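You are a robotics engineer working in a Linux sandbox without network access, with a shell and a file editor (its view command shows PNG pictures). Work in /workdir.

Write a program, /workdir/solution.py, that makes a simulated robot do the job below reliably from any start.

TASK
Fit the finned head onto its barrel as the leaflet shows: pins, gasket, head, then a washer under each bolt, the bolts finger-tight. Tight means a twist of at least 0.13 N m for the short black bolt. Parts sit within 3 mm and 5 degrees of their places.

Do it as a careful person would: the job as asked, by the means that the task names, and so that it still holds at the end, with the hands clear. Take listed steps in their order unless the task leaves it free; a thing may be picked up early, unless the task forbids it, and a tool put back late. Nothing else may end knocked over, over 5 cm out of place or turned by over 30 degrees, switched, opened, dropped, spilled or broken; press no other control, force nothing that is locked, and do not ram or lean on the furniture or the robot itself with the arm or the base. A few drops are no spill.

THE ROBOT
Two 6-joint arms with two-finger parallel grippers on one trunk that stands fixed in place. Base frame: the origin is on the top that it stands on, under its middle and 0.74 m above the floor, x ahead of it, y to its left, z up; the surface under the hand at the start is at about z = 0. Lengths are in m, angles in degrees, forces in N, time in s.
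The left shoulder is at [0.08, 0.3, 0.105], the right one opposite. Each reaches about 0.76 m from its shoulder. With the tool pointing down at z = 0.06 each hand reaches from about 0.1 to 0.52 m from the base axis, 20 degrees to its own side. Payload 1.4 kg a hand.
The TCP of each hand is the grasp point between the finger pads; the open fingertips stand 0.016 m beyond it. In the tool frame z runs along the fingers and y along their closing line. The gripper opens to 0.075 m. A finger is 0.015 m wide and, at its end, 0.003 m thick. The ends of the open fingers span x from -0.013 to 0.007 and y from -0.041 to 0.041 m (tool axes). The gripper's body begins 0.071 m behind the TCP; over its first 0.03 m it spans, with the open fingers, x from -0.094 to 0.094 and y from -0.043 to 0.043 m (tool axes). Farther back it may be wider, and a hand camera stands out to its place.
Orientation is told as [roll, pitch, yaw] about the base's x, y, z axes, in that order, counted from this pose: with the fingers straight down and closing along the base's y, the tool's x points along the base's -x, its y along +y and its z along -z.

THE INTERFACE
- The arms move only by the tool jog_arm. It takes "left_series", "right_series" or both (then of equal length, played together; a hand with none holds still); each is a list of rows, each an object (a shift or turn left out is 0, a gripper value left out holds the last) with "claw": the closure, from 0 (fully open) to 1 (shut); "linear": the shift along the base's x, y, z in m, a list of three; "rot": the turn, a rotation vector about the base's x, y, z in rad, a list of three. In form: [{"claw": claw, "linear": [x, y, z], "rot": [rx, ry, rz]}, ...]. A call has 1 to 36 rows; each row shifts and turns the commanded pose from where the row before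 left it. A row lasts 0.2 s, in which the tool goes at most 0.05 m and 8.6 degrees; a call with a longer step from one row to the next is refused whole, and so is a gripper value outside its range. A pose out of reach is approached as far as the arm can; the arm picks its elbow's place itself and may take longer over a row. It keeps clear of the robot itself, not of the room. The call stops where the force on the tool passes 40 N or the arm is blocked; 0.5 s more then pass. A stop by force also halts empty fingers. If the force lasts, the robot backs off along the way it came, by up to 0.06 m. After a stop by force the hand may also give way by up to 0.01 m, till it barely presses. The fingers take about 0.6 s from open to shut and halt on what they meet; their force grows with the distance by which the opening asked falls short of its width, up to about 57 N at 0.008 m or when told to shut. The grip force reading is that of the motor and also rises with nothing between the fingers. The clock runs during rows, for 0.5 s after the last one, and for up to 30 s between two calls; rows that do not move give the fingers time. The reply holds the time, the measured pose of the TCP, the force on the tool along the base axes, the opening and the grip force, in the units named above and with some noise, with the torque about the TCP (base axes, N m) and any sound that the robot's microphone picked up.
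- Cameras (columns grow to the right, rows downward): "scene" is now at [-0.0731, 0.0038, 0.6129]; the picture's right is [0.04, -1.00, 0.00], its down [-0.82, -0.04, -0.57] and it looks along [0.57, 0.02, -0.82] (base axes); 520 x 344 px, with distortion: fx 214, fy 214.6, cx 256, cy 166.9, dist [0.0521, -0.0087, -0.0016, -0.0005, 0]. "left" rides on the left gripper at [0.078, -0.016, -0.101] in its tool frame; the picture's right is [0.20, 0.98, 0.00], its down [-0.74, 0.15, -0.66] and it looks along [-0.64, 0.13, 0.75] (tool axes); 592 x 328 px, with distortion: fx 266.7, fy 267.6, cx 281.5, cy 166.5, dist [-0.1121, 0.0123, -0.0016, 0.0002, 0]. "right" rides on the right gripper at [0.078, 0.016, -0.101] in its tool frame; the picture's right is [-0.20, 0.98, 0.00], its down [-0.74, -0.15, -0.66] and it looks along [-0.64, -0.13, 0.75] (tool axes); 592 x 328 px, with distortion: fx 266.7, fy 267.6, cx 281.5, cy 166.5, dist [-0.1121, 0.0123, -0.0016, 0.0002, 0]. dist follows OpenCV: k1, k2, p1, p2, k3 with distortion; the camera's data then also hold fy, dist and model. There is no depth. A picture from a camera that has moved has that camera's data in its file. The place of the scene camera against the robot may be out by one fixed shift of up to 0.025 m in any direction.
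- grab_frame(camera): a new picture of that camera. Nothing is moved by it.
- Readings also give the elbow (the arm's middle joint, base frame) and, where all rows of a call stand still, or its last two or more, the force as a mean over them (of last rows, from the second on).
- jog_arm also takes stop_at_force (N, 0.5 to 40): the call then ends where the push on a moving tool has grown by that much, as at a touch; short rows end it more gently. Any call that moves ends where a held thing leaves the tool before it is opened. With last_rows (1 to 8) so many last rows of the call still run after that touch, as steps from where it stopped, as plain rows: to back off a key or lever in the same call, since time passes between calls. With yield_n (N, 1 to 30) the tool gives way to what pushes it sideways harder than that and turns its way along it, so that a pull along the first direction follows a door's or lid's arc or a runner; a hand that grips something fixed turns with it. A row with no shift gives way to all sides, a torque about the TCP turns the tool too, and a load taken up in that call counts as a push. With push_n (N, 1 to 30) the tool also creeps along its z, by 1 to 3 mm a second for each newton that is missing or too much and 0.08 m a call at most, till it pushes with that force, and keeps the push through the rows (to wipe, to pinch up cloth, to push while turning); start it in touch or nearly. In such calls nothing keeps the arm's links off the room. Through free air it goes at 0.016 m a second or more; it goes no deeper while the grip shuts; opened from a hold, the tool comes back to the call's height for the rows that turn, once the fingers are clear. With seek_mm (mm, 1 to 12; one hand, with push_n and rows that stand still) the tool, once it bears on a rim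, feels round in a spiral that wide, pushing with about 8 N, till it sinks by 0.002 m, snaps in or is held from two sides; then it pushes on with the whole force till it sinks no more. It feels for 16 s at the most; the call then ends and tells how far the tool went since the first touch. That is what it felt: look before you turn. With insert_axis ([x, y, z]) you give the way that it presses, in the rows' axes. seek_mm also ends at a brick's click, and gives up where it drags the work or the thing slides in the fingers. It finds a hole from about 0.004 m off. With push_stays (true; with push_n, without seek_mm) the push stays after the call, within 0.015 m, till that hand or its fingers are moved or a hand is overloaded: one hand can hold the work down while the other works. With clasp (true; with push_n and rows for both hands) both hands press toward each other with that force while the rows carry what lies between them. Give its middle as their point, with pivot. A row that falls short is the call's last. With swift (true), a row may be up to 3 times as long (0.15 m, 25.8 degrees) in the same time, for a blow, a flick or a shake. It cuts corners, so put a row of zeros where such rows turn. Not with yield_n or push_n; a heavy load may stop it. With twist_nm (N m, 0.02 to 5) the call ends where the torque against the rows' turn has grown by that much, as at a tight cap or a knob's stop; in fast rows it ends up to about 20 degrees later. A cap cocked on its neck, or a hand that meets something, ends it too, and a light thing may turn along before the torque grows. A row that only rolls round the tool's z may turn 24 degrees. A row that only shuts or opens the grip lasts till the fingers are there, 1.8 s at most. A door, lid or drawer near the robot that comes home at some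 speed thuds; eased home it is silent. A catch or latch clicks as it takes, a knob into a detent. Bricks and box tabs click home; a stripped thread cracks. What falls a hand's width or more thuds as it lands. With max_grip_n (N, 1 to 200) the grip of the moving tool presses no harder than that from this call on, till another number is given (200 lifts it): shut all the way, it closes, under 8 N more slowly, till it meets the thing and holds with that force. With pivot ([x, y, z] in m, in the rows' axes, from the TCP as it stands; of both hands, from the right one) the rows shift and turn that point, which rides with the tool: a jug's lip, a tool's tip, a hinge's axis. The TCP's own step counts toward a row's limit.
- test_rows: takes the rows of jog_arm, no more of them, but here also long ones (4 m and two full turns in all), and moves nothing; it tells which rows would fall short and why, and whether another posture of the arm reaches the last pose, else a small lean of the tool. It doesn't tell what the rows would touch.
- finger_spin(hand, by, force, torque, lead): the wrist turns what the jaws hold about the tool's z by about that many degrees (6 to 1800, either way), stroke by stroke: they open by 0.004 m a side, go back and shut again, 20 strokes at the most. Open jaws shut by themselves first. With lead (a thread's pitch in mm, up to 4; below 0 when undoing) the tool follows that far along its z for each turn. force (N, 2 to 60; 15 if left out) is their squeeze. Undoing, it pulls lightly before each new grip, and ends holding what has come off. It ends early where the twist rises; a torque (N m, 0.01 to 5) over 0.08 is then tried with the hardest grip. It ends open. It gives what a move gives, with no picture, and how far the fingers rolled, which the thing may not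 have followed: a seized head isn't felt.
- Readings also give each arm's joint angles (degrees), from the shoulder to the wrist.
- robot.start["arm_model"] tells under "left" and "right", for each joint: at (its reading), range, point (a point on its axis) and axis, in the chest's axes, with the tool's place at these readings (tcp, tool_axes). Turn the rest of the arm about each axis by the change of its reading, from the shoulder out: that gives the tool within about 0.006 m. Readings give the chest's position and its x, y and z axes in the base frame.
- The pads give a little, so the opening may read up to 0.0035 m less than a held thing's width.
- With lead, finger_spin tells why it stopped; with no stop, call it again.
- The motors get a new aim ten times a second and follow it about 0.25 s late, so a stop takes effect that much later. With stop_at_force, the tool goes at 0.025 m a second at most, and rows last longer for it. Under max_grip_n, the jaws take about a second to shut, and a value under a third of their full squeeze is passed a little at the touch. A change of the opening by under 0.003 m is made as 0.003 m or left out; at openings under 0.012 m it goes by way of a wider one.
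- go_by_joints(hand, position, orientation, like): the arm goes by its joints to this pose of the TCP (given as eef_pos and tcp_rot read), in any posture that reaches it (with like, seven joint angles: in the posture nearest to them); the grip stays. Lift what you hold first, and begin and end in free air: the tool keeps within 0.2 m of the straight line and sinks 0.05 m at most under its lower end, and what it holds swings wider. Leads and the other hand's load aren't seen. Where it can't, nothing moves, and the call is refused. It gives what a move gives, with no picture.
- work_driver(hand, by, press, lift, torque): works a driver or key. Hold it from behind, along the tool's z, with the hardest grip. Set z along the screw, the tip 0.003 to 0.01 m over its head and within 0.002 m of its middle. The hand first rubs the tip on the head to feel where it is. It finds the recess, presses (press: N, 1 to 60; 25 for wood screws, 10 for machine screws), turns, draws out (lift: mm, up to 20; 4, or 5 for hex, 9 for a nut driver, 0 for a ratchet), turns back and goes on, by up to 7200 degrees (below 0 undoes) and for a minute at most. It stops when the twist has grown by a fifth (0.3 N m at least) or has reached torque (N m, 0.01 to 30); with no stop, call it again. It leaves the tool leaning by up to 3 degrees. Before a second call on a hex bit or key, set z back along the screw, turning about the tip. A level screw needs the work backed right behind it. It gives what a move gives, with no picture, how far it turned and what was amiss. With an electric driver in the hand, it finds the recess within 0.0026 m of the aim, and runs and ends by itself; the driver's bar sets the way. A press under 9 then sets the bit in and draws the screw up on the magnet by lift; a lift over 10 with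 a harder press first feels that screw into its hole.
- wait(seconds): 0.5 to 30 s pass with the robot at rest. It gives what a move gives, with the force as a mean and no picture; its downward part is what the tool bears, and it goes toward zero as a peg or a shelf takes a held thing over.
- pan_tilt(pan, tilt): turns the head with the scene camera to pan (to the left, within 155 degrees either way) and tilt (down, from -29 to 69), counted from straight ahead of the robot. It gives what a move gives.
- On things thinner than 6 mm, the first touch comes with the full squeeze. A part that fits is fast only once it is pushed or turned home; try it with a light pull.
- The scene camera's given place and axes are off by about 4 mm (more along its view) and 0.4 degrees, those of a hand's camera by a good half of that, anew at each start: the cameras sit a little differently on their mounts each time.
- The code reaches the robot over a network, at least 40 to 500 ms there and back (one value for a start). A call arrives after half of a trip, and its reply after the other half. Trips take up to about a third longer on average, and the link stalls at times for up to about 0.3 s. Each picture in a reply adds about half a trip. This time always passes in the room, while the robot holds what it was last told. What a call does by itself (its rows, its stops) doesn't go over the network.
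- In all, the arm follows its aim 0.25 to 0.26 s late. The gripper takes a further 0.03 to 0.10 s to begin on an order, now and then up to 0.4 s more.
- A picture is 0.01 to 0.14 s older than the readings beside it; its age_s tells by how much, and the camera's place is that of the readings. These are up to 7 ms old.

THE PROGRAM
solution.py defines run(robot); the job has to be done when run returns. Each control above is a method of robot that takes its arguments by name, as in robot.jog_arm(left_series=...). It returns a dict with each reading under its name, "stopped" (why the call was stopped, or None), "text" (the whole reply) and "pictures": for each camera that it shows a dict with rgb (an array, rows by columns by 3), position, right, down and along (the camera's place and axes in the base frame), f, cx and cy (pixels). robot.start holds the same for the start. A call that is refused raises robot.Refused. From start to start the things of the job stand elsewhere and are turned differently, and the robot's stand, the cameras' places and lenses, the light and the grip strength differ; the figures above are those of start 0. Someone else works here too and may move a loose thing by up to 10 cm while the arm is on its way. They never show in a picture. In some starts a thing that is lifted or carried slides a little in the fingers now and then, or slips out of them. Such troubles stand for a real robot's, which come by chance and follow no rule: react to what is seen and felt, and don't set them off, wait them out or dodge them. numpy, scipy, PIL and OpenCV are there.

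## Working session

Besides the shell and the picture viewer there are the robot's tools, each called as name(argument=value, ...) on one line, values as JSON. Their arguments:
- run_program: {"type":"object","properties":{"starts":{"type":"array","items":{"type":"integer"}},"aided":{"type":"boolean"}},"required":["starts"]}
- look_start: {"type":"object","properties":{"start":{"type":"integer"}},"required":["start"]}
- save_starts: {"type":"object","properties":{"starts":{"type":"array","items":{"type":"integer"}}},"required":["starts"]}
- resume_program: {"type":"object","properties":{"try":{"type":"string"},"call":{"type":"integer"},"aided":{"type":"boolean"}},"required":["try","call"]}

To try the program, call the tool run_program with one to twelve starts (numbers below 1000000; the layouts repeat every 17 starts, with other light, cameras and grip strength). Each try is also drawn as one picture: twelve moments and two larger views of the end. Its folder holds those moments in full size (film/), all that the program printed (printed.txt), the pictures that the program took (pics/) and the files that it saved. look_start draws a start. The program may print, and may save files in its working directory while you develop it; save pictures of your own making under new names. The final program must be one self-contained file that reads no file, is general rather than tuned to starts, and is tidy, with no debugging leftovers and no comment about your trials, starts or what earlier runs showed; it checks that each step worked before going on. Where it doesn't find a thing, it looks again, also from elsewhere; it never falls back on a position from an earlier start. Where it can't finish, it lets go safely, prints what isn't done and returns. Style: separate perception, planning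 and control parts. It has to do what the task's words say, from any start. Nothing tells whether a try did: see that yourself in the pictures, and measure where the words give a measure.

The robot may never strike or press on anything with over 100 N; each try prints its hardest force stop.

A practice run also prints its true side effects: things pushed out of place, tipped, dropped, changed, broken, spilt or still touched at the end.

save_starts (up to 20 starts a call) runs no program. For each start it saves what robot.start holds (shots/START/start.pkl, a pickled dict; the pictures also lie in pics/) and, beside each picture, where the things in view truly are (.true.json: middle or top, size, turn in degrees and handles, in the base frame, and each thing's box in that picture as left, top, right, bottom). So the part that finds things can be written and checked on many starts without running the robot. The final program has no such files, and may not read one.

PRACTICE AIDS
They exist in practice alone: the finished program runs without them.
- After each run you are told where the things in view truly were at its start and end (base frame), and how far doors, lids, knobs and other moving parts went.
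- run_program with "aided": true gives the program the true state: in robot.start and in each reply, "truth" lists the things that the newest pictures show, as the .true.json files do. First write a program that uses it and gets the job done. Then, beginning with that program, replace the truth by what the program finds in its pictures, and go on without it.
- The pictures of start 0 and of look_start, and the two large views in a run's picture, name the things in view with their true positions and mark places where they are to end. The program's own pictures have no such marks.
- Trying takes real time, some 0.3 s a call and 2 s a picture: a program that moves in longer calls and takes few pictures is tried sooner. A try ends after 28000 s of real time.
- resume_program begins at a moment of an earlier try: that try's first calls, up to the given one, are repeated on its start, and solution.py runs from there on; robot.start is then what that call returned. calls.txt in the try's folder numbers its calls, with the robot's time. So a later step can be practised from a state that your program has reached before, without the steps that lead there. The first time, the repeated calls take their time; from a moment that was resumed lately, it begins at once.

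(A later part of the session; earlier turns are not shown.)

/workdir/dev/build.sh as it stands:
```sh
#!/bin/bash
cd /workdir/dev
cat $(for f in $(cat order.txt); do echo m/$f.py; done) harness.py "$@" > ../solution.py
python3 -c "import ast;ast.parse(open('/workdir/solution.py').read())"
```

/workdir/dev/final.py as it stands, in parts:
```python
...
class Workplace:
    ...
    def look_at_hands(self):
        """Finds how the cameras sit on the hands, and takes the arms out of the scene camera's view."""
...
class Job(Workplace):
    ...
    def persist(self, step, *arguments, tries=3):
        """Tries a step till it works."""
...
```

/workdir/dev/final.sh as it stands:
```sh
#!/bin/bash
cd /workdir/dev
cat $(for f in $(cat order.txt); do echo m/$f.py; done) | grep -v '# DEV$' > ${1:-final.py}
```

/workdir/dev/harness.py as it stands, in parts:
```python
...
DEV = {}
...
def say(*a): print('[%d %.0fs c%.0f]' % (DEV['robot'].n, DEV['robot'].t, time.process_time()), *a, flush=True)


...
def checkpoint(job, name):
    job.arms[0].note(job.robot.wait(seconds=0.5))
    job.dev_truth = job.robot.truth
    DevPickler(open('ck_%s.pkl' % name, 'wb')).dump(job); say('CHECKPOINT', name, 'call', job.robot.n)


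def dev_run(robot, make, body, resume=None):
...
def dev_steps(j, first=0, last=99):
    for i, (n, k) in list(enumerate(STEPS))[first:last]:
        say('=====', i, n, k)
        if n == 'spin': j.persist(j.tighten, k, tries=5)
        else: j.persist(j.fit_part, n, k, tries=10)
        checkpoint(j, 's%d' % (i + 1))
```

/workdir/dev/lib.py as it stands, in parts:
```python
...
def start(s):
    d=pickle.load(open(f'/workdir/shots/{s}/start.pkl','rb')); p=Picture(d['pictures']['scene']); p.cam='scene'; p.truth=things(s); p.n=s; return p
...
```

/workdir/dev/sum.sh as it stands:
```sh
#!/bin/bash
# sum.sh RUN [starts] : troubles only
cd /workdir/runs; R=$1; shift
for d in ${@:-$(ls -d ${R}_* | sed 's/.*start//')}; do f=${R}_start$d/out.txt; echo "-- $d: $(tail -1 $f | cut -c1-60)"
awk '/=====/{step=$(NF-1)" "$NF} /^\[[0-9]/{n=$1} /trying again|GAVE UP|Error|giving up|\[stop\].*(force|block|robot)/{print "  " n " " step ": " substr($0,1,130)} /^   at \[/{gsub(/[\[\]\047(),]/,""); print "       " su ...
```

```bash
cd /workdir/dev; cat > x14.py <<'F'


def body(j):
    DEV['max_calls'] = 1350; DEV['allow'] = 12
    h = int(j.robot.start['left_eef_pos'][2] * 1e4 + j.robot.start['right_eef_pos'][2] * 1e4) % 3
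    DEV['off'] = 0.0022 * (h == 0); DEV['boff'] = 0.0024 * (h == 1); say('OFF', DEV['off'], DEV['boff'])
    try:
        j.look_at_hands(); j.persist(j.survey); checkpoint(j, 's0'); dev_steps(j)
    except (Trouble, Failure) as e: say('GAVE UP', e)
    j.persist(j.clear_hands)


def run(robot): dev_run(robot, Job, body)
F
./final.sh; python3 lint.py final.py; sleep 420; cat p4.out
```

```text
unused local a edge_directions
unused local b edge_directions
unused local yaws find_large
unused local masked __init__
unused local board in_rack
unused local point fit
unused local down fit_slipped
unused local outline fit_on_stack
unused local leeway fit_on_stack
unused local local sensitivity
unused local point passes
unused local body side_grips
unused local room spinning
unused local step slide
unused local deck calibrate
unused local poses survey
unused local goal plan
unused local cost plan_strokes
unused globals {'TIGHT_BOLT_Z', 'wrap', 'run'}
unused methods [] unread attrs []
unknown self attrs set()
4 | P l0.1 l2.7 | G l0.7 | H r0.5 | W r1.0 r1.4 r2.2 r1.7 | B r0.4 r1.3 r1.1 r4.6 | S l27 l27 l34 l20 56s/8s
5 | P l0.2 l0.1 | G l0.4 | H r0.1 | W r1.1 r1.7 r1.5 r1.0 | B r0.4 r0.6 r3.2s>r0.9 r4.3s>r0.9 | S l20 l13 l20 l13 65s/13s
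7 | P l0.1 l0.7 | G l0.6 | H r0.5 | W r1.8 r1.3 r1.2 r1.7 | B r1.0 r1.1 r1.8 r3.7s>r0.9 | S l13 r13 l13 l20 66s/10s
8 | P l0.2 l1.3 | G l0.5 | H r0.5 | W r1.2 r1.1 r1.4 r2.1 | B r0.5 r0.6 r1.1 r3.0s>r1.2 | S l6 l13 l6 l6 65s/10s
9 | P l0.1 l0.8 | G l0.8 | H r2.2e>r0.3 | W r1.2 r1.2 r2.1 r2.3 | B r0.5 r0.4 r2.3 !!list index out of range | S l13 l27 l20 l13 54s/8s
10 | P l0.4 l0.3 | G l0.4 | H r0.3 | W r1.1 r1.5 r1.9 r1.3 | B r0.6 l2.5 r2.5s>r0.9 r2.8s>r1.0 | S l20 l13 l13 l13 92s/24s
11 | P l0.3 l0.1 | G l0.4 | H r0.5 | W r0.6 r0.7 r1.4 r1.1 | B r0.6 r2.0 r2.6s>r1.0 r2.7s>r1.0 | S r6 l20 r13 l6 73s/16s
12 | P l0.3 l0.1 | G l0.7 | H r0.1 | W r1.4 r1.7 r1.4 r1.0 | B r0.9 r1.7 r2.5s>r0.8 r3.2s>r0.9 | S l34 l13 l20 l27 66s/14s
13 | P l0.2 l0.1 | G l0.5 | H r0.4 | W r1.4 r1.1 r0.7 r1.1 | B r2.6 r2.8s>r0.9 l4.1s>r1.0 r5.2s>r0.8 | S l20 r13 l6 r20 98s/25s
```

```bash
cd /workdir/dev; ./build.sh x14.py
```

```text
(no output)
```

run_program(starts=[62,65,67,74,78,71,53,56,59,63,64,72], aided=true)

```text
start 62: the program ran to its end; ended at 1628 s after 683 calls; force stops 0; side effects: none; picture: runs/046_start62/film.png
truly, at the start (base frame, m): finned cylinder barrel middle [0.293, 0.021, 0.045], turned 158.0 degrees; locating pin middle [0.274, 0.367, 0.012], turned 4.0 degrees; locating pin middle [0.381, 0.377, 0.012], turned -3.0 degrees; copper head gasket middle [0.309, 0.279, 0.023], turned -89.0 degrees; finned cylinder head middle [0.232, -0.185, 0.036], turned -114.0 degrees; thick washer middle [0.263, -0.297, 0.018], turned -90.0 degrees; thick washer middle [0.263, -0.347, 0.018], turned -90.0 degrees; thick washer middle [0.323, -0.297, 0.018], turned -90.0 degrees; thick washer middle [0.323, -0.347, 0.018], turned -90.0 degrees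; short black bolt middle [0.393, -0.166, 0.037], turned -90.0 degrees; short black bolt middle [0.314, -0.401, 0.008], turned -4.0 degrees; short black bolt middle [0.337, -0.205, 0.016], turned 7.0 degrees; short black bolt middle [0.395, -0.349, 0.016], turned -169.0 degrees; bolt board middle [0.318, -0.241, 0.019], turned -90.0 degrees; gasket board middle [0.308, 0.244, 0.011], turned -89.0 degrees; leaflet middle [0.551, -0.054, 0.133], turned -93.0 degrees
truly, at the end (base frame, m): finned cylinder barrel middle [0.293, 0.02, 0.045], turned 159.0 degrees; copper head gasket middle [0.297, 0.031, 0.091], turned 158.0 degrees; finned cylinder head middle [0.293, 0.02, 0.12], turned 158.0 degrees; thick washer middle [0.27, 0.066, 0.126], turned -13.0 degrees; thick washer middle [0.316, -0.025, 0.126], turned -128.0 degrees; thick washer middle [0.341, 0.037, 0.126], turned -58.0 degrees; thick washer middle [0.245, 0.003, 0.126], turned -113.0 degrees; short black bolt middle [0.245, 0.003, 0.111], turned 100.0 degrees; short black bolt middle [0.341, 0.038, 0.111], turned 51.0 degrees; short black bolt middle [0.316, -0.025, 0.111], turned 57.0 degrees; short black bolt middle [0.27, 0.066, 0.111], turned 8.0 degrees; bolt board middle [0.318, -0.241, 0.019], turned -90.0 degrees; gasket board middle [0.308, 0.244, 0.011], turned -90.0 degrees; white wiping cloth middle [0.254, -0.673, 0.018], its own corners [[0.295, -0.757, 0.001], [0.218, -0.72, 0.001], [0.207, -0.673, 0.001], [0.29, -0.543, 0.001]], 30% lying open

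start 65: the program ran to its end; ended at 1567 s after 794 calls; force stops 0; side effects: none; picture: runs/046_start65/film.png
truly, at the start (base frame, m): finned cylinder barrel middle [0.406, 0.087, 0.045], turned -91.0 degrees; locating pin middle [0.337, 0.283, 0.02], turned -155.0 degrees; locating pin middle [0.307, 0.246, 0.02], turned -25.0 degrees; copper head gasket middle [0.348, 0.37, 0.023], turned -78.0 degrees; finned cylinder head middle [0.35, -0.154, 0.036], turned 164.0 degrees; thick washer middle [0.313, -0.247, 0.018], turned -90.0 degrees; thick washer middle [0.313, -0.297, 0.018], turned -90.0 degrees; thick washer middle [0.373, -0.247, 0.018], turned -90.0 degrees; thick washer middle [0.373, -0.297, 0.018], turned -90.0 degrees; short black bolt middle [0.443, -0.116, 0.037], turned -90.0 degrees; short black bolt middle [0.452, -0.079, 0.016], turned 144.0 degrees; short black bolt middle [0.443, -0.216, 0.037], turned -90.0 degrees; short black bolt middle [0.457, -0.326, 0.013], turned -47.0 degrees; gasket board middle [0.354, 0.335, 0.011], turned -78.0 degrees; bolt board middle [0.368, -0.191, 0.019], turned -90.0 degrees; leaflet middle [0.624, 0.081, 0.133], turned -90.0 degrees
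truly, at the end (base frame, m): finned cylinder barrel middle [0.406, 0.087, 0.045], turned -91.0 degrees; copper head gasket middle [0.394, 0.087, 0.091], turned -91.0 degrees; finned cylinder head middle [0.406, 0.088, 0.12], turned -91.0 degrees; thick washer middle [0.44, 0.124, 0.126], turned -12.0 degrees; thick washer middle [0.439, 0.048, 0.126], turned -57.0 degrees; thick washer middle [0.371, 0.05, 0.126], turned -39.0 degrees; short black bolt middle [0.44, 0.124, 0.111], turned 99.0 degrees; short black bolt middle [0.371, 0.05, 0.111], turned 7.0 degrees; short black bolt middle [0.439, 0.048, 0.111], turned 91.0 degrees; short black bolt middle [0.372, 0.126, 0.111], turned 11.0 degrees; gasket board middle [0.354, 0.336, 0.011], turned -78.0 degrees; white wiping cloth middle [0.304, -0.623, 0.018], its own corners [[0.345, -0.707, 0.001], [0.268, -0.67, 0.001], [0.257, -0.623, 0.001], [0.34, -0.493, 0.001]], 30% lying open; bolt board middle [0.368, -0.191, 0.019], turned -90.0 degrees; orange wiping cloth middle [0.065, -0.596, 0.015], its own corners [[0.021, -0.717, 0.01], [0.059, -0.639, 0.001], [0.13, -0.493, 0.001], [0.16, -0.615, 0.001]], 32% lying open

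start 67: the program ran to its end; ended at 1372 s after 634 calls; force stops 0; side effects: none; picture: runs/046_start67/film.png
truly, at the start (base frame, m): finned cylinder barrel middle [0.325, 0.096, 0.045], turned 88.0 degrees; locating pin middle [0.373, 0.444, 0.012], turned -118.0 degrees; locating pin middle [0.3, 0.25, 0.02], turned 89.0 degrees; copper head gasket middle [0.369, 0.339, 0.023], turned -90.0 degrees; finned cylinder head middle [0.293, -0.094, 0.036], turned -38.0 degrees; thick washer middle [0.311, -0.239, 0.018], turned -93.0 degrees; thick washer middle [0.308, -0.289, 0.018], turned -93.0 degrees; thick washer middle [0.371, -0.242, 0.018], turned -93.0 degrees; thick washer middle [0.368, -0.292, 0.018], turned -93.0 degrees; short black bolt middle [0.447, -0.115, 0.037], turned -93.0 degrees; short black bolt middle [0.345, -0.344, 0.008], turned -104.0 degrees; short black bolt middle [0.442, -0.215, 0.037], turned -93.0 degrees; short black bolt middle [0.427, -0.307, 0.016], turned -34.0 degrees; gasket board middle [0.368, 0.304, 0.011], turned -90.0 degrees; bolt board middle [0.369, -0.186, 0.019], turned -93.0 degrees; leaflet middle [0.613, 0.057, 0.133], turned -92.0 degrees
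truly, at the end (base frame, m): finned cylinder barrel middle [0.325, 0.096, 0.045], turned 88.0 degrees; copper head gasket middle [0.335, 0.095, 0.091], turned 88.0 degrees; finned cylinder head middle [0.325, 0.096, 0.12], turned 88.0 degrees; thick washer middle [0.36, 0.132, 0.126], turned -54.0 degrees; thick washer middle [0.293, 0.135, 0.126], turned -45.0 degrees; thick washer middle [0.357, 0.056, 0.126], turned -43.0 degrees; short black bolt middle [0.289, 0.059, 0.111], turned 102.0 degrees; short black bolt middle [0.357, 0.057, 0.111], turned 53.0 degrees; short black bolt middle [0.292, 0.135, 0.111], turned 120.0 degrees; short black bolt middle [0.36, 0.132, 0.111], turned 47.0 degrees; gasket board middle [0.368, 0.304, 0.011], turned -90.0 degrees; white wiping cloth middle [0.304, -0.623, 0.018], its own corners [[0.345, -0.707, 0.001], [0.268, -0.67, 0.001], [0.257, -0.623, 0.001], [0.34, -0.493, 0.001]], 30% lying open; bolt board middle [0.369, -0.186, 0.019], turned -93.0 degrees; orange wiping cloth middle [0.065, -0.596, 0.015], its own corners [[0.021, -0.717, 0.01], [0.059, -0.639, 0.001], [0.13, -0.493, 0.001], [0.16, -0.615, 0.001]], 32% lying open

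start 74: the program ran to its end; ended at 2172 s after 853 calls; force stops 0; side effects: none; picture: runs/046_start74/film.png
truly, at the start (base frame, m): finned cylinder barrel middle [0.358, 0.019, 0.045], turned -90.0 degrees; locating pin middle [0.378, 0.196, 0.02], turned 69.0 degrees; copper head gasket middle [0.367, 0.279, 0.023], turned -81.0 degrees; finned cylinder head middle [0.277, -0.178, 0.036], turned 123.0 degrees; thick washer middle [0.313, -0.297, 0.018], turned -90.0 degrees; thick washer middle [0.313, -0.347, 0.018], turned -90.0 degrees; thick washer middle [0.373, -0.297, 0.018], turned -90.0 degrees; thick washer middle [0.373, -0.347, 0.018], turned -90.0 degrees; short black bolt middle [0.443, -0.166, 0.037], turned -90.0 degrees; short black bolt middle [0.443, -0.216, 0.037], turned -90.0 degrees; short black bolt middle [0.431, -0.366, 0.016], turned -52.0 degrees; short black bolt middle [0.419, -0.3, 0.016], turned 3.0 degrees; gasket board middle [0.371, 0.244, 0.011], turned -81.0 degrees; bolt board middle [0.368, -0.241, 0.019], turned -90.0 degrees; leaflet middle [0.625, -0.025, 0.133], turned -91.0 degrees; white wiping cloth middle [0.304, -0.673, 0.018], its own corners [[0.345, -0.757, 0.001], [0.268, -0.72, 0.001], [0.257, -0.673, 0.001], [0.34, -0.543, 0.001]], 30% lying open
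truly, at the end (base frame, m): finned cylinder barrel middle [0.358, 0.019, 0.045], turned -90.0 degrees; copper head gasket middle [0.347, 0.019, 0.091], turned -90.0 degrees; finned cylinder head middle [0.359, 0.019, 0.12], turned -90.0 degrees; thick washer middle [0.325, -0.019, 0.126], turned -41.0 degrees; thick washer middle [0.324, 0.057, 0.126], turned -28.0 degrees; short black bolt middle [0.392, -0.019, 0.118], turned -68.0 degrees; short black bolt middle [0.392, 0.057, 0.118], turned -40.0 degrees; short black bolt middle [0.324, 0.057, 0.118], turned -141.0 degrees; short black bolt middle [0.419, -0.3, 0.016], turned 3.0 degrees; gasket board middle [0.371, 0.244, 0.011], turned -81.0 degrees; bolt board middle [0.368, -0.241, 0.019], turned -90.0 degrees; white wiping cloth middle [0.304, -0.673, 0.018], its own corners [[0.345, -0.757, 0.001], [0.268, -0.72, 0.001], [0.257, -0.673, 0.001], [0.34, -0.543, 0.001]], 30% lying open; orange wiping cloth middle [0.065, -0.646, 0.015], its own corners [[0.021, -0.767, 0.01], [0.059, -0.689, 0.001], [0.13, -0.543, 0.001], [0.16, -0.665, 0.001]], 32% lying open

start 78: the program ran to its end; ended at 1393 s after 623 calls; force stops 0; side effects: none; picture: runs/046_start78/film.png
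truly, at the start (base frame, m): finned cylinder barrel middle [0.308, 0.069, 0.045], turned -90.0 degrees; locating pin middle [0.269, 0.257, 0.02], turned 30.0 degrees; locating pin middle [0.253, 0.279, 0.02], turned -128.0 degrees; copper head gasket middle [0.317, 0.382, 0.023], turned -80.0 degrees; finned cylinder head middle [0.231, -0.118, 0.036], turned -66.0 degrees; thick washer middle [0.263, -0.244, 0.018], turned -88.0 degrees; thick washer middle [0.264, -0.294, 0.018], turned -88.0 degrees; thick washer middle [0.322, -0.242, 0.018], turned -88.0 degrees; thick washer middle [0.324, -0.292, 0.018], turned -88.0 degrees; short black bolt middle [0.387, -0.32, 0.013], turned -144.0 degrees; short black bolt middle [0.39, -0.159, 0.037], turned -88.0 degrees; short black bolt middle [0.33, -0.141, 0.016], turned 160.0 degrees; short black bolt middle [0.28, -0.347, 0.008], turned -68.0 degrees; gasket board middle [0.322, 0.348, 0.011], turned -80.0 degrees; bolt board middle [0.316, -0.187, 0.019], turned -88.0 degrees; leaflet middle [0.542, -0.002, 0.133], turned -89.0 degrees
truly, at the end (base frame, m): finned cylinder barrel middle [0.308, 0.069, 0.045], turned -90.0 degrees; copper head gasket middle [0.297, 0.07, 0.091], turned -90.0 degrees; finned cylinder head middle [0.308, 0.07, 0.12], turned -90.0 degrees; thick washer middle [0.274, 0.107, 0.126], turned 17.0 degrees; thick washer middle [0.342, 0.03, 0.126], turned -15.0 degrees; thick washer middle [0.342, 0.107, 0.126], turned 18.0 degrees; thick washer middle [0.274, 0.032, 0.126], turned -30.0 degrees; short black bolt middle [0.342, 0.107, 0.111], turned -179.0 degrees; short black bolt middle [0.342, 0.031, 0.111], turned 110.0 degrees; short black bolt middle [0.274, 0.107,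 0.111], turned -152.0 degrees; short black bolt middle [0.274, 0.031, 0.111], turned 6.0 degrees; gasket board middle [0.322, 0.348, 0.011], turned -80.0 degrees; white wiping cloth middle [0.254, -0.623, 0.018], its own corners [[0.295, -0.707, 0.001], [0.218, -0.67, 0.001], [0.207, -0.623, 0.001], [0.29, -0.493, 0.001]], 30% lying open; bolt board middle [0.316, -0.187, 0.019], turned -88.0 degrees; orange wiping cloth middle [0.015, -0.596, 0.015], its own corners [[-0.029, -0.717, 0.01], [0.009, -0.639, 0.001], [0.08, -0.493, 0.001], [0.11, -0.615, 0.001]], 32% lying open

start 71: the program ran to its end; ended at 623 s after 275 calls; force stops 0; side effects: hj washer2 on the floor; hj bolt2 is still touched; picture: runs/046_start71/film.png
truly, at the start (base frame, m): finned cylinder barrel middle [0.218, 0.115, 0.045], turned 164.0 degrees; locating pin middle [0.334, 0.435, 0.02], turned -13.0 degrees; locating pin middle [0.349, 0.483, 0.012], turned 41.0 degrees; copper head gasket middle [0.255, 0.375, 0.023], turned -83.0 degrees; finned cylinder head middle [0.216, -0.082, 0.036], turned -2.0 degrees; thick washer middle [0.213, -0.197, 0.018], turned -90.0 degrees; thick washer middle [0.213, -0.247, 0.018], turned -90.0 degrees; thick washer middle [0.273, -0.197, 0.018], turned -90.0 degrees; thick washer middle [0.273, -0.247, 0.018], turned -90.0 degrees; short black bolt middle [0.363, -0.039, 0.016], turned 115.0 degrees; short black bolt middle [0.306, -0.189, 0.02], turned 65.0 degrees; short black bolt middle [0.303, -0.096, 0.016], turned 50.0 degrees; short black bolt middle [0.343, -0.261, 0.016], turned 153.0 degrees; gasket board middle [0.258, 0.34, 0.011], turned -83.0 degrees; bolt board middle [0.268, -0.141, 0.019],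 turned -90.0 degrees; leaflet middle [0.511, 0.01, 0.133], turned -88.0 degrees
truly, at the end (base frame, m): finned cylinder barrel middle [0.218, 0.115, 0.045], turned 164.0 degrees; locating pin middle [0.261, 0.111, 0.09], turned -86.0 degrees; locating pin middle [0.178, 0.134, 0.09], turned -45.0 degrees; copper head gasket middle [0.221, 0.126, 0.091], turned 164.0 degrees; finned cylinder head middle [0.218, 0.115, 0.12], turned 165.0 degrees; thick washer middle [0.262, 0.137, 0.126], turned 28.0 degrees; thick washer middle [0.19, 0.157, 0.126], turned 37.0 degrees; short black bolt middle [0.362, -0.039, 0.016], turned 164.0 degrees; short black bolt middle [0.305, -0.189, 0.02], turned 80.0 degrees; short black bolt middle [0.163, 0.097, 0.185], turned -47.0 degrees; short black bolt middle [0.343, -0.262, 0.016], turned -166.0 degrees; gasket board middle [0.258, 0.34, 0.011], turned -83.0 degrees; bolt board middle [0.268, -0.141, 0.019], turned -90.0 degrees; leaflet middle [0.511, 0.01, 0.133], turned -88.0 degrees

start 53: the program ran to its end; ended at 1689 s after 718 calls; force stops 0; side effects: none; picture: runs/046_start53/film.png
truly, at the start (base frame, m): finned cylinder barrel middle [0.347, 0.069, 0.045], turned -68.0 degrees; locating pin middle [0.412, 0.352, 0.02], turned -3.0 degrees; locating pin middle [0.342, 0.435, 0.012], turned -156.0 degrees; copper head gasket middle [0.319, 0.339, 0.023], turned -90.0 degrees; finned cylinder head middle [0.258, -0.133, 0.036], turned 36.0 degrees; thick washer middle [0.263, -0.247, 0.018], turned -90.0 degrees; thick washer middle [0.263, -0.297, 0.018], turned -90.0 degrees; thick washer middle [0.323, -0.247, 0.018], turned -90.0 degrees; thick washer middle [0.323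, -0.297, 0.018], turned -90.0 degrees; short black bolt middle [0.363, -0.205, 0.016], turned 120.0 degrees; short black bolt middle [0.355, -0.115, 0.016], turned -179.0 degrees; short black bolt middle [0.392, -0.354, 0.008], turned -113.0 degrees; short black bolt middle [0.37, -0.269, 0.016], turned 36.0 degrees; gasket board middle [0.318, 0.304, 0.011], turned -90.0 degrees; bolt board middle [0.318, -0.191, 0.019], turned -90.0 degrees; leaflet middle [0.58, -0.022, 0.133], turned -90.0 degrees
truly, at the end (base frame, m): finned cylinder barrel middle [0.347, 0.069, 0.045], turned -68.0 degrees; copper head gasket middle [0.337, 0.065, 0.091], turned -68.0 degrees; finned cylinder head middle [0.347, 0.069, 0.12], turned -69.0 degrees; thick washer middle [0.329, 0.022, 0.126], turned -49.0 degrees; thick washer middle [0.301, 0.092, 0.126], turned -69.0 degrees; thick washer middle [0.365, 0.116, 0.126], turned -74.0 degrees; thick washer middle [0.392, 0.047, 0.126], turned -49.0 degrees; short black bolt middle [0.393, 0.046, 0.111], turned 46.0 degrees; short black bolt middle [0.301, 0.092, 0.111], turned 7.0 degrees; short black bolt middle [0.365, 0.117, 0.111], turned -68.0 degrees; short black bolt middle [0.329, 0.021, 0.111], turned -36.0 degrees; gasket board middle [0.318, 0.304, 0.011], turned -90.0 degrees; white wiping cloth middle [0.254, -0.623, 0.018], its own corners [[0.295, -0.707, 0.001], [0.218, -0.67, 0.001], [0.207, -0.623, 0.001], [0.29, -0.493, 0.001]], 30% lying open; bolt board middle [0.318, -0.191, 0.019], turned -90.0 degrees; orange wiping cloth middle [0.015, -0.596, 0.015], its own corners [[-0.029, -0.717, 0.01], [0.009, -0.639, 0.001], [0.08, -0.493, 0.001], [0.11, -0.615, 0.001]], 32% lying open

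start 56: the program ran to its end; ended at 1745 s after 760 calls; force stops 0; side effects: none; picture: runs/046_start56/film.png
truly, at the start (base frame, m): finned cylinder barrel middle [0.316, 0.07, 0.045], turned -106.0 degrees; locating pin middle [0.292, 0.267, 0.02], turned -162.0 degrees; locating pin middle [0.434, 0.343, 0.02], turned 176.0 degrees; copper head gasket middle [0.331, 0.375, 0.023], turned -82.0 degrees; finned cylinder head middle [0.313, -0.145, 0.036], turned -94.0 degrees; thick washer middle [0.313, -0.247, 0.018], turned -90.0 degrees; thick washer middle [0.313, -0.297, 0.018], turned -90.0 degrees; thick washer middle [0.373, -0.247, 0.018], turned -90.0 degrees; thick washer middle [0.373, -0.297, 0.018], turned -90.0 degrees; short black bolt middle [0.413, -0.096, 0.016], turned 60.0 degrees; short black bolt middle [0.443, -0.166, 0.037], turned -90.0 degrees; short black bolt middle [0.443, -0.216, 0.037], turned -90.0 degrees; short black bolt middle [0.428, -0.326, 0.013], turned -49.0 degrees; gasket board middle [0.335, 0.34, 0.011], turned -82.0 degrees; bolt board middle [0.368, -0.191, 0.019], turned -90.0 degrees; leaflet middle [0.629, 0.031, 0.133], turned -90.0 degrees
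truly, at the end (base frame, m): finned cylinder barrel middle [0.316, 0.07, 0.045], turned -106.0 degrees; copper head gasket middle [0.306, 0.072, 0.091], turned -106.0 degrees; finned cylinder head middle [0.317, 0.07, 0.12], turned -106.0 degrees; thick washer middle [0.294, 0.115, 0.126], turned -46.0 degrees; thick washer middle [0.273, 0.042, 0.126], turned -21.0 degrees; thick washer middle [0.339, 0.024, 0.126], turned -47.0 degrees; thick washer middle [0.36, 0.097, 0.126], turned -33.0 degrees; short black bolt middle [0.273, 0.042, 0.111], turned 17.0 degrees; short black bolt middle [0.359, 0.097, 0.111], turned 99.0 degrees; short black bolt middle [0.339, 0.024, 0.111], turned 120.0 degrees; short black bolt middle [0.294, 0.115, 0.111], turned -30.0 degrees; gasket board middle [0.335, 0.341, 0.011], turned -82.0 degrees; white wiping cloth middle [0.304, -0.623, 0.018], its own corners [[0.345, -0.707, 0.001], [0.268, -0.67, 0.001], [0.257, -0.623, 0.001], [0.34, -0.493, 0.001]], 30% lying open; bolt board middle [0.368, -0.191, 0.019], turned -90.0 degrees; orange wiping cloth middle [0.065, -0.596, 0.015], its own corners [[0.021, -0.717, 0.01], [0.059, -0.639, 0.001], [0.13, -0.493, 0.001], [0.16, -0.615, 0.001]], 32% lying open

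start 59: the program ran to its end; ended at 1596 s after 663 calls; force stops 0; side effects: none; picture: runs/046_start59/film.png
truly, at the start (base frame, m): finned cylinder barrel middle [0.243, 0.057, 0.045], turned 97.0 degrees; locating pin middle [0.177, 0.336, 0.02], turned 102.0 degrees; locating pin middle [0.35, 0.293, 0.02], turned 136.0 degrees; copper head gasket middle [0.272, 0.341, 0.023], turned -95.0 degrees; finned cylinder head middle [0.223, -0.151, 0.036], turned -162.0 degrees; thick washer middle [0.213, -0.247, 0.018], turned -90.0 degrees; thick washer middle [0.213, -0.297, 0.018], turned -90.0 degrees; thick washer middle [0.273, -0.247, 0.018], turned -90.0 degrees; thick washer middle [0.273, -0.297, 0.018], turned -90.0 degrees; short black bolt middle [0.343, -0.116, 0.037], turned -90.0 degrees; short black bolt middle [0.343, -0.166, 0.037], turned -90.0 degrees; short black bolt middle [0.249, -0.343, 0.013], turned -104.0 degrees; short black bolt middle [0.341, -0.31, 0.016], turned -179.0 degrees; gasket board middle [0.268, 0.306, 0.011], turned -95.0 degrees; bolt board middle [0.268, -0.191, 0.019], turned -90.0 degrees; leaflet middle [0.533, 0.106, 0.133], turned -91.0 degrees
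truly, at the end (base frame, m): finned cylinder barrel middle [0.243, 0.057, 0.045], turned 97.0 degrees; copper head gasket middle [0.254, 0.058, 0.091], turned 97.0 degrees; finned cylinder head middle [0.243, 0.057, 0.12], turned 97.0 degrees; thick washer middle [0.272, 0.098, 0.126], turned 6.0 degrees; thick washer middle [0.282, 0.024, 0.126], turned 5.0 degrees; thick washer middle [0.205, 0.091, 0.126], turned -35.0 degrees; short black bolt middle [0.205, 0.09, 0.111], turned 110.0 degrees; short black bolt middle [0.214, 0.015, 0.111], turned 105.0 degrees; short black bolt middle [0.282, 0.023, 0.111], turned 2.0 degrees; short black bolt middle [0.272, 0.099, 0.111], turned -114.0 degrees; gasket board middle [0.268, 0.306, 0.011], turned -95.0 degrees; white wiping cloth middle [0.204, -0.623, 0.018], its own corners [[0.245, -0.707, 0.001], [0.168, -0.67, 0.001], [0.157, -0.623, 0.001], [0.24, -0.493, 0.001]], 30% lying open; bolt board middle [0.268, -0.191, 0.019], turned -90.0 degrees; leaflet middle [0.533, 0.106, 0.133], turned -91.0 degrees

start 63: the program ran to its end; ended at 1434 s after 628 calls; force stops 0; side effects: none; picture: runs/046_start63/film.png
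truly, at the start (base frame, m): finned cylinder barrel middle [0.358, 0.036, 0.045], turned -83.0 degrees; locating pin middle [0.272, 0.261, 0.02], turned 72.0 degrees; locating pin middle [0.449, 0.263, 0.02], turned -91.0 degrees; copper head gasket middle [0.367, 0.292, 0.023], turned -88.0 degrees; finned cylinder head middle [0.301, -0.145, 0.036], turned -100.0 degrees; thick washer middle [0.313, -0.297, 0.018], turned -90.0 degrees; thick washer middle [0.313, -0.347, 0.018], turned -90.0 degrees; thick washer middle [0.373, -0.297, 0.018], turned -90.0 degrees; thick washer middle [0.373, -0.347, 0.018], turned -90.0 degrees; short black bolt middle [0.41, -0.2, 0.016], turned -56.0 degrees; short black bolt middle [0.447, -0.458, 0.008], turned 153.0 degrees; short black bolt middle [0.323, -0.243, 0.016], turned 154.0 degrees; short black bolt middle [0.35, -0.385, 0.012], turned -97.0 degrees; gasket board middle [0.367, 0.257, 0.011], turned -88.0 degrees; bolt board middle [0.368, -0.241, 0.019], turned -90.0 degrees; leaflet middle [0.597, 0.001, 0.133], turned -91.0 degrees
truly, at the end (base frame, m): finned cylinder barrel middle [0.358, 0.036, 0.045], turned -83.0 degrees; copper head gasket middle [0.348, 0.035, 0.091], turned -83.0 degrees; finned cylinder head middle [0.358, 0.036, 0.12], turned -83.0 degrees; thick washer middle [0.387, 0.078, 0.126], turned -51.0 degrees; thick washer middle [0.329, -0.006, 0.126], turned -34.0 degrees; thick washer middle [0.319, 0.069, 0.126], turned -31.0 degrees; thick washer middle [0.396, 0.003, 0.126], turned -45.0 degrees; short black bolt middle [0.33, -0.006, 0.111], turned 23.0 degrees; short black bolt middle [0.397, 0.003, 0.111], turned 143.0 degrees; short black bolt middle [0.32, 0.069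, 0.111], turned 23.0 degrees; short black bolt middle [0.387, 0.078, 0.111], turned 9.0 degrees; gasket board middle [0.367, 0.257, 0.011], turned -88.0 degrees; bolt board middle [0.368, -0.241, 0.019], turned -90.0 degrees; white wiping cloth middle [0.304, -0.673, 0.018], its own corners [[0.345, -0.757, 0.001], [0.268, -0.72, 0.001], [0.257, -0.673, 0.001], [0.34, -0.543, 0.001]], 30% lying open; orange wiping cloth middle [0.065, -0.646, 0.015], its own corners [[0.021, -0.767, 0.01], [0.059, -0.689, 0.001], [0.13, -0.543, 0.001], [0.16, -0.665, 0.001]], 32% lying open

start 64: the program ran to its end; ended at 1761 s after 801 calls; force stops 0; side effects: none; picture: runs/046_start64/film.png
truly, at the start (base frame, m): finned cylinder barrel middle [0.318, 0.015, 0.045], turned 3.0 degrees; locating pin middle [0.445, 0.209, 0.02], turned 65.0 degrees; copper head gasket middle [0.365, 0.309, 0.023], turned -82.0 degrees; finned cylinder head middle [0.274, -0.164, 0.036], turned -133.0 degrees; thick washer middle [0.313, -0.297, 0.018], turned -90.0 degrees; thick washer middle [0.313, -0.347, 0.018], turned -90.0 degrees; thick washer middle [0.373, -0.297, 0.018], turned -90.0 degrees; thick washer middle [0.373, -0.347, 0.018], turned -90.0 degrees; short black bolt middle [0.422, -0.131, 0.016], turned -86.0 degrees; short black bolt middle [0.391, -0.217, 0.016], turned 145.0 degrees; short black bolt middle [0.466, -0.132, 0.014], turned 7.0 degrees; short black bolt middle [0.423, -0.33, 0.016], turned 43.0 degrees; gasket board middle [0.369, 0.275, 0.011], turned -82.0 degrees; bolt board middle [0.368, -0.241, 0.019], turned -90.0 degrees; leaflet middle [0.617, 0.036, 0.133], turned -90.0 degrees; white wiping cloth middle [0.304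, -0.673, 0.018], its own corners [[0.345, -0.757, 0.001], [0.268, -0.72, 0.001], [0.257, -0.673, 0.001], [0.34, -0.543, 0.001]], 30% lying open
truly, at the end (base frame, m): finned cylinder barrel middle [0.318, 0.015, 0.045], turned 3.0 degrees; copper head gasket middle [0.319, 0.004, 0.091], turned 3.0 degrees; finned cylinder head middle [0.318, 0.015, 0.12], turned 3.0 degrees; thick washer middle [0.354, 0.05, 0.126], turned -36.0 degrees; thick washer middle [0.358, -0.017, 0.126], turned -38.0 degrees; short black bolt middle [0.282, -0.021, 0.111], turned 38.0 degrees; short black bolt middle [0.278, 0.047, 0.111], turned 16.0 degrees; short black bolt middle [0.358, -0.017, 0.111], turned 124.0 degrees; short black bolt middle [0.354, 0.051, 0.111], turned -7.0 degrees; gasket board middle [0.369, 0.275, 0.011], turned -82.0 degrees; bolt board middle [0.368, -0.241, 0.019], turned -90.0 degrees; white wiping cloth middle [0.304, -0.673, 0.018], its own corners [[0.345, -0.757, 0.001], [0.268, -0.72, 0.001], [0.257, -0.673, 0.001], [0.336, -0.541, 0.001]], 30% lying open; orange wiping cloth middle [0.065, -0.646, 0.015], its own corners [[0.021, -0.767, 0.01], [0.059, -0.689, 0.001], [0.13, -0.543, 0.001], [0.16, -0.665, 0.001]], 32% lying open

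start 72: the program ran to its end; ended at 949 s after 467 calls; force stops 0; side effects: hj bolt3 is still touched; picture: runs/046_start72/film.png
truly, at the start (base frame, m): finned cylinder barrel middle [0.34, 0.033, 0.045], turned -178.0 degrees; locating pin middle [0.385, 0.194, 0.013], turned -76.0 degrees; locating pin middle [0.391, 0.311, 0.02], turned -80.0 degrees; copper head gasket middle [0.296, 0.286, 0.023], turned -76.0 degrees; finned cylinder head middle [0.264, -0.157, 0.036], turned 32.0 degrees; thick washer middle [0.26, -0.277, 0.018], turned -91.0 degrees; thick washer middle [0.259, -0.327, 0.018], turned -91.0 degrees; thick washer middle [0.32, -0.278, 0.018], turned -91.0 degrees; thick washer middle [0.319, -0.328, 0.018], turned -91.0 degrees; short black bolt middle [0.392, -0.148, 0.037], turned -91.0 degrees; short black bolt middle [0.365, -0.323, 0.016], turned 105.0 degrees; short black bolt middle [0.286, -0.388, 0.008], turned -32.0 degrees; short black bolt middle [0.363, -0.241, 0.016], turned 80.0 degrees; bolt board middle [0.316, -0.222, 0.019], turned -91.0 degrees; gasket board middle [0.304, 0.252, 0.011], turned -76.0 degrees; leaflet middle [0.569, -0.024, 0.133], turned -94.0 degrees
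truly, at the end (base frame, m): finned cylinder barrel middle [0.34, 0.033, 0.045], turned -178.0 degrees; copper head gasket middle [0.34, 0.044, 0.091], turned -178.0 degrees; finned cylinder head middle [0.34, 0.033, 0.12], turned -178.0 degrees; thick washer middle [0.303, -0.002, 0.126], turned -30.0 degrees; thick washer middle [0.314, 0.068, 0.126], turned -76.0 degrees; thick washer middle [0.379, 0.0, 0.126], turned -58.0 degrees; thick washer middle [0.377, 0.068, 0.126], turned -38.0 degrees; short black bolt middle [0.303, -0.003, 0.118], turned -65.0 degrees; short black bolt middle [0.377, 0.068, 0.118], turned -138.0 degrees; short black bolt middle [0.379, 0.0, 0.118], turned -147.0 degrees; short black bolt middle [0.304, 0.069, 0.181], turned 164.0 degrees; gasket board middle [0.304, 0.252, 0.011], turned -76.0 degrees; leaflet middle [0.569, -0.024, 0.133], turned -94.0 degrees; bolt board middle [0.315, -0.222, 0.019], turned -91.0 degrees
```

```bash
cd /workdir/dev; ls; wc -l m/*; N=11 ./sum.sh 046 71 72 74 | cut -c1-220
```

```text
base0.py
bench_20.pkl
bench_21.pkl
bench_24.pkl
bench_25.pkl
bench_27.pkl
bench_29.pkl
bench_30.pkl
bench_32.pkl
bench_33.pkl
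build.sh
e1.py
e2.py
e3.py
e4.py
e5.py
e6.py
e7.py
ed.py
f1.py
f2.py
f3.py
f4.py
fake.py
final.py
final.sh
fing.pkl
fitkin.py
fitmodel.py
fm2.py
fr1.py
fr2.py
fr3.py
g1.py
g2.py
g3.py
g4.py
g5.py
g6.py
g7.py
g8.py
g9.py
harness.py
kin.py
l10.py
l11.py
l12.py
l13.py
l14.py
l15.py
l16.py
l2.py
l3.py
l4.py
l5.py
l6.py
l7.py
l8.py
l9.py
l9b.py
l9p.py
lay.py
lib.py
lint.py
m
m_041
m_045
mont.py
off.py
order.txt
p1.py
p2.py
p3.py
p4.out
p4.py
p5.py
prep.py
prep2.py
res.sh
scenes.pkl
show.sh
sum.sh
sv_20.pkl
sv_21.pkl
sv_24.pkl
sv_25.pkl
sv_27.pkl
sv_29.pkl
sv_30.pkl
sv_32.pkl
sv_33.pkl
sv_35.pkl
sv_36.pkl
sv_37.pkl
sv_38.pkl
sv_39.pkl
sv_40.pkl
sv_41.pkl
sv_42.pkl
sv_43.pkl
sv_44.pkl
sv_46.pkl
sv_47.pkl
t1.py
t2.py
v1.py
v_a.py
vis0.py
x1.py
x10.py
x11.py
x12.py
x13.py
x14.py
x2.py
x3.py
x4.py
x5.py
x6.py
x7.py
x8.py
x9.py
xlib.py
xr.py
   119 m/a_geom.py
   245 m/b_parts.py
   125 m/c_kin.py
   254 m/d_vision.py
   117 m/e_calib.py
    75 m/e_find.py
    69 m/e_held.py
   212 m/e_small.py
   204 m/f_grip.py
   178 m/f_plan.py
   240 m/g_arm.py
   323 m/h_work.py
   510 m/i_job.py
  2671 total
-- 71: [275 623s c64] end; real 1127 s
  [274 bolt 0:  a washer has been pushed aside
  [274 bolt 0: TypeError: can't multiply sequence by non-int of type 'numpy.bool'
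-- 72: [467 949s c85] end; real 2178 s
  [466 bolt 3:  a washer has been pushed aside
  [466 bolt 3: TypeError: can't multiply sequence by non-int of type 'numpy.bool'
-- 74: [853 2171s c350] end; real 3607 s
  [115 gasket 0:  the arm was stopped in a straight move
  [377 bolt 3:  a bolt isn't where it was
  [404 bolt 3:  a bolt isn't where it was
  [521 bolt 3:  a bolt isn't where it was
  [661 bolt 3:  a bolt isn't where it was
  [852 bolt 3: [852 2164s c350] GAVE UP a bolt is nowhere to be found
```

```bash
cd /workdir; ls runs/046_start71 | head -30; tail -40 runs/046_start71/out.txt | cut -c1-240; echo ------; tail -30 runs/046_start72/out.txt | cut -c1-240
```

```text
calls.txt
ck_s0.pkl
ck_s1.pkl
ck_s2.pkl
ck_s3.pkl
ck_s4.pkl
ck_s5.pkl
ck_s6.pkl
ck_s7.pkl
ck_s8.pkl
film
film.png
log.pkl
out.txt
pics
printed.txt
solution.py
[265 599s c64]    register 1 186 score 0.59 [ 0.05 -0.4  -0.33 -0.46  0.34 -0.81]
[265 599s c64]    measure bolt score 0.70 shown 0.43 [-0.43  0.2   0.07  0.35  0.35  0.02] {vs true [-0.2 -1.3 -5.3] tilt 7}
[265 599s c64]    miss [-0.12 -0.46 -0.25 -1.97 -0.89 -3.9 ] {vs true [-0.2 -1.3 -5.3] tilt 7}
[266 599s c64]    register 1 185 score 0.59 [ 0.09 -0.11  0.42 -0.11  0.08 -0.3 ]
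[266 599s c64]    measure bolt score 0.70 shown 0.43 [-0.39  0.21  0.08  0.36  0.31  0.02] {vs true [-0.1 -1.5 -5.8] tilt 7}
[266 599s c64]    miss [-0.25 -0.29  0.31 -2.06 -0.77 -4.21] {vs true [-0.1 -1.5 -5.8] tilt 7}
[267 599s c64]    register 1 185 score 0.58 [ 0.03 -0.03  0.18 -0.22  0.06 -0.  ]
[267 599s c64]    measure bolt score 0.74 shown 0.43 [-0.3   0.26  0.08  0.4   0.22  0.02] {vs true [-0.1 -1.6 -6.2] tilt 7}
[267 599s c64]    miss [-0.32 -0.29  0.69 -2.24 -0.62 -4.21] {vs true [-0.1 -1.6 -6.2] tilt 7}
[268 599s c64]    register 1 185 score 0.55 [ 0.   -0.02 -0.07 -0.08  0.    0.02]
[268 599s c64]    measure bolt score 0.70 shown 0.43 [-0.44  0.24  0.09  0.39  0.38  0.02] {vs true [-0.2 -1.6 -6.2] tilt 7}
[268 599s c64]    miss [-0.19 -0.39  0.66 -2.43 -0.73 -4.2 ] {vs true [-0.2 -1.6 -6.2] tilt 7}
[269 603s c64]    entered to 34.4 F [-0.2  0.2  0.3] [-1.13 -0.96]
[270 606s c64]    lowered to 30.4 F [-1.7 -2.1  1.4] [-2.83  1.22] 0.0182
[271 618s c64]    sought to 26.7 [-12.68   4.45] 0.0182
[274 622s c64]    register 1 158 score 0.65 [-1.04  0.12  0.01  0.05  0.09 -0.01]
[274 622s c64]    inspect washer score 0.50 shown 0.29 [ 0.14 -6.07 -0.    0.    0.   -0.  ] {vs true [-17.8 -70.3  -0. ] tilt 0}
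trying again, because a washer has been pushed aside
   at [('persist', 2642), ('fit_part', 2562), ('fit_in', 2451), ('follow_washer', 2459)]
Traceback (most recent call last):
  File "solution.py", line 2737, in dev_run
    try: body(job)
         ~~~~^^^^^
  File "solution.py", line 2777, in body
    j.look_at_hands(); j.persist(j.survey); checkpoint(j, 's0'); dev_steps(j)
                                                                 ~~~~~~~~~^^^
  File "solution.py", line 2768, in dev_steps
    else: j.persist(j.fit_part, n, k, tries=10)
          ~~~~~~~~~^^^^^^^^^^^^^^^^^^^^^^^^^^^^
  File "solution.py", line 2641, in persist
    self.recover()
    ~~~~~~~~~~~~^^
  File "solution.py", line 2530, in recover
    self.put_away(arm)
    ~~~~~~~~~~~~~^^^^^
  File "solution.py", line 2506, in put_away
    hands = [self.taken_from @ inv(part.pose)] * (part.name not in RACK_HOLES or lies(self.taken_from))
            ~~~~~~~~~~~~~~~~~~~~~~~~~~~~~~~~~~~^~~~~~~~~~~~~~~~~~~~~~~~~~~~~~~~~~~~~~~~~~~~~~~~~~~~~~~~
TypeError: can't multiply sequence by non-int of type 'numpy.bool'
[275 623s c64] end; real 1127 s
------
[457 932s c84]    slipped? support 0.42 -> 0.56 [ 0.07  1.77 -2.62  0.77  1.83 -0.1 ]
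[457 932s c84]    measure bolt score 0.69 shown 0.74 [ 0. -0.  0. -0.  0. -0.] {vs true [-1.  -0.7 -0.7] tilt 7}
[462 940s c85]    slipped? support 0.48 -> 0.49 [-1.17  0.54  0.08  0.45  0.86 -0.06]
[462 940s c85]    measure bolt score 0.59 shown 0.74 [-0.62  0.18 -0.23  0.27 -0.02  0.01] {vs true [-1.4 -0.8 -0.8] tilt 1}
[462 940s c85]    miss [0.5  0.16 0.31 0.56 0.71 0.63] {vs true [-1.4 -0.8 -0.8] tilt 1}
[463 944s c85]    entered to 36.5 F [-0.7 -2.8  1.1] [ 1.88 -0.63]
[466 946s c85]    inspect washer score 0.42 shown 0.69 [-0.61  2.5  -0.   -0.03  0.01  0.  ] {vs true [-13.8   0.2  -0. ] tilt 10}
trying again, because a washer has been pushed aside
   at [('persist', 2642), ('fit_part', 2562), ('fit_in', 2451), ('follow_washer', 2459)]
Traceback (most recent call last):
  File "solution.py", line 2737, in dev_run
    try: body(job)
         ~~~~^^^^^
  File "solution.py", line 2777, in body
    j.look_at_hands(); j.persist(j.survey); checkpoint(j, 's0'); dev_steps(j)
                                                                 ~~~~~~~~~^^^
  File "solution.py", line 2768, in dev_steps
    else: j.persist(j.fit_part, n, k, tries=10)
          ~~~~~~~~~^^^^^^^^^^^^^^^^^^^^^^^^^^^^
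  File "solution.py", line 2641, in persist
    self.recover()
    ~~~~~~~~~~~~^^
  File "solution.py", line 2530, in recover
    self.put_away(arm)
    ~~~~~~~~~~~~~^^^^^
  File "solution.py", line 2506, in put_away
    hands = [self.taken_from @ inv(part.pose)] * (part.name not in RACK_HOLES or lies(self.taken_from))
            ~~~~~~~~~~~~~~~~~~~~~~~~~~~~~~~~~~~^~~~~~~~~~~~~~~~~~~~~~~~~~~~~~~~~~~~~~~~~~~~~~~~~~~~~~~~
TypeError: can't multiply sequence by non-int of type 'numpy.bool'
[467 949s c85] end; real 2178 s
```

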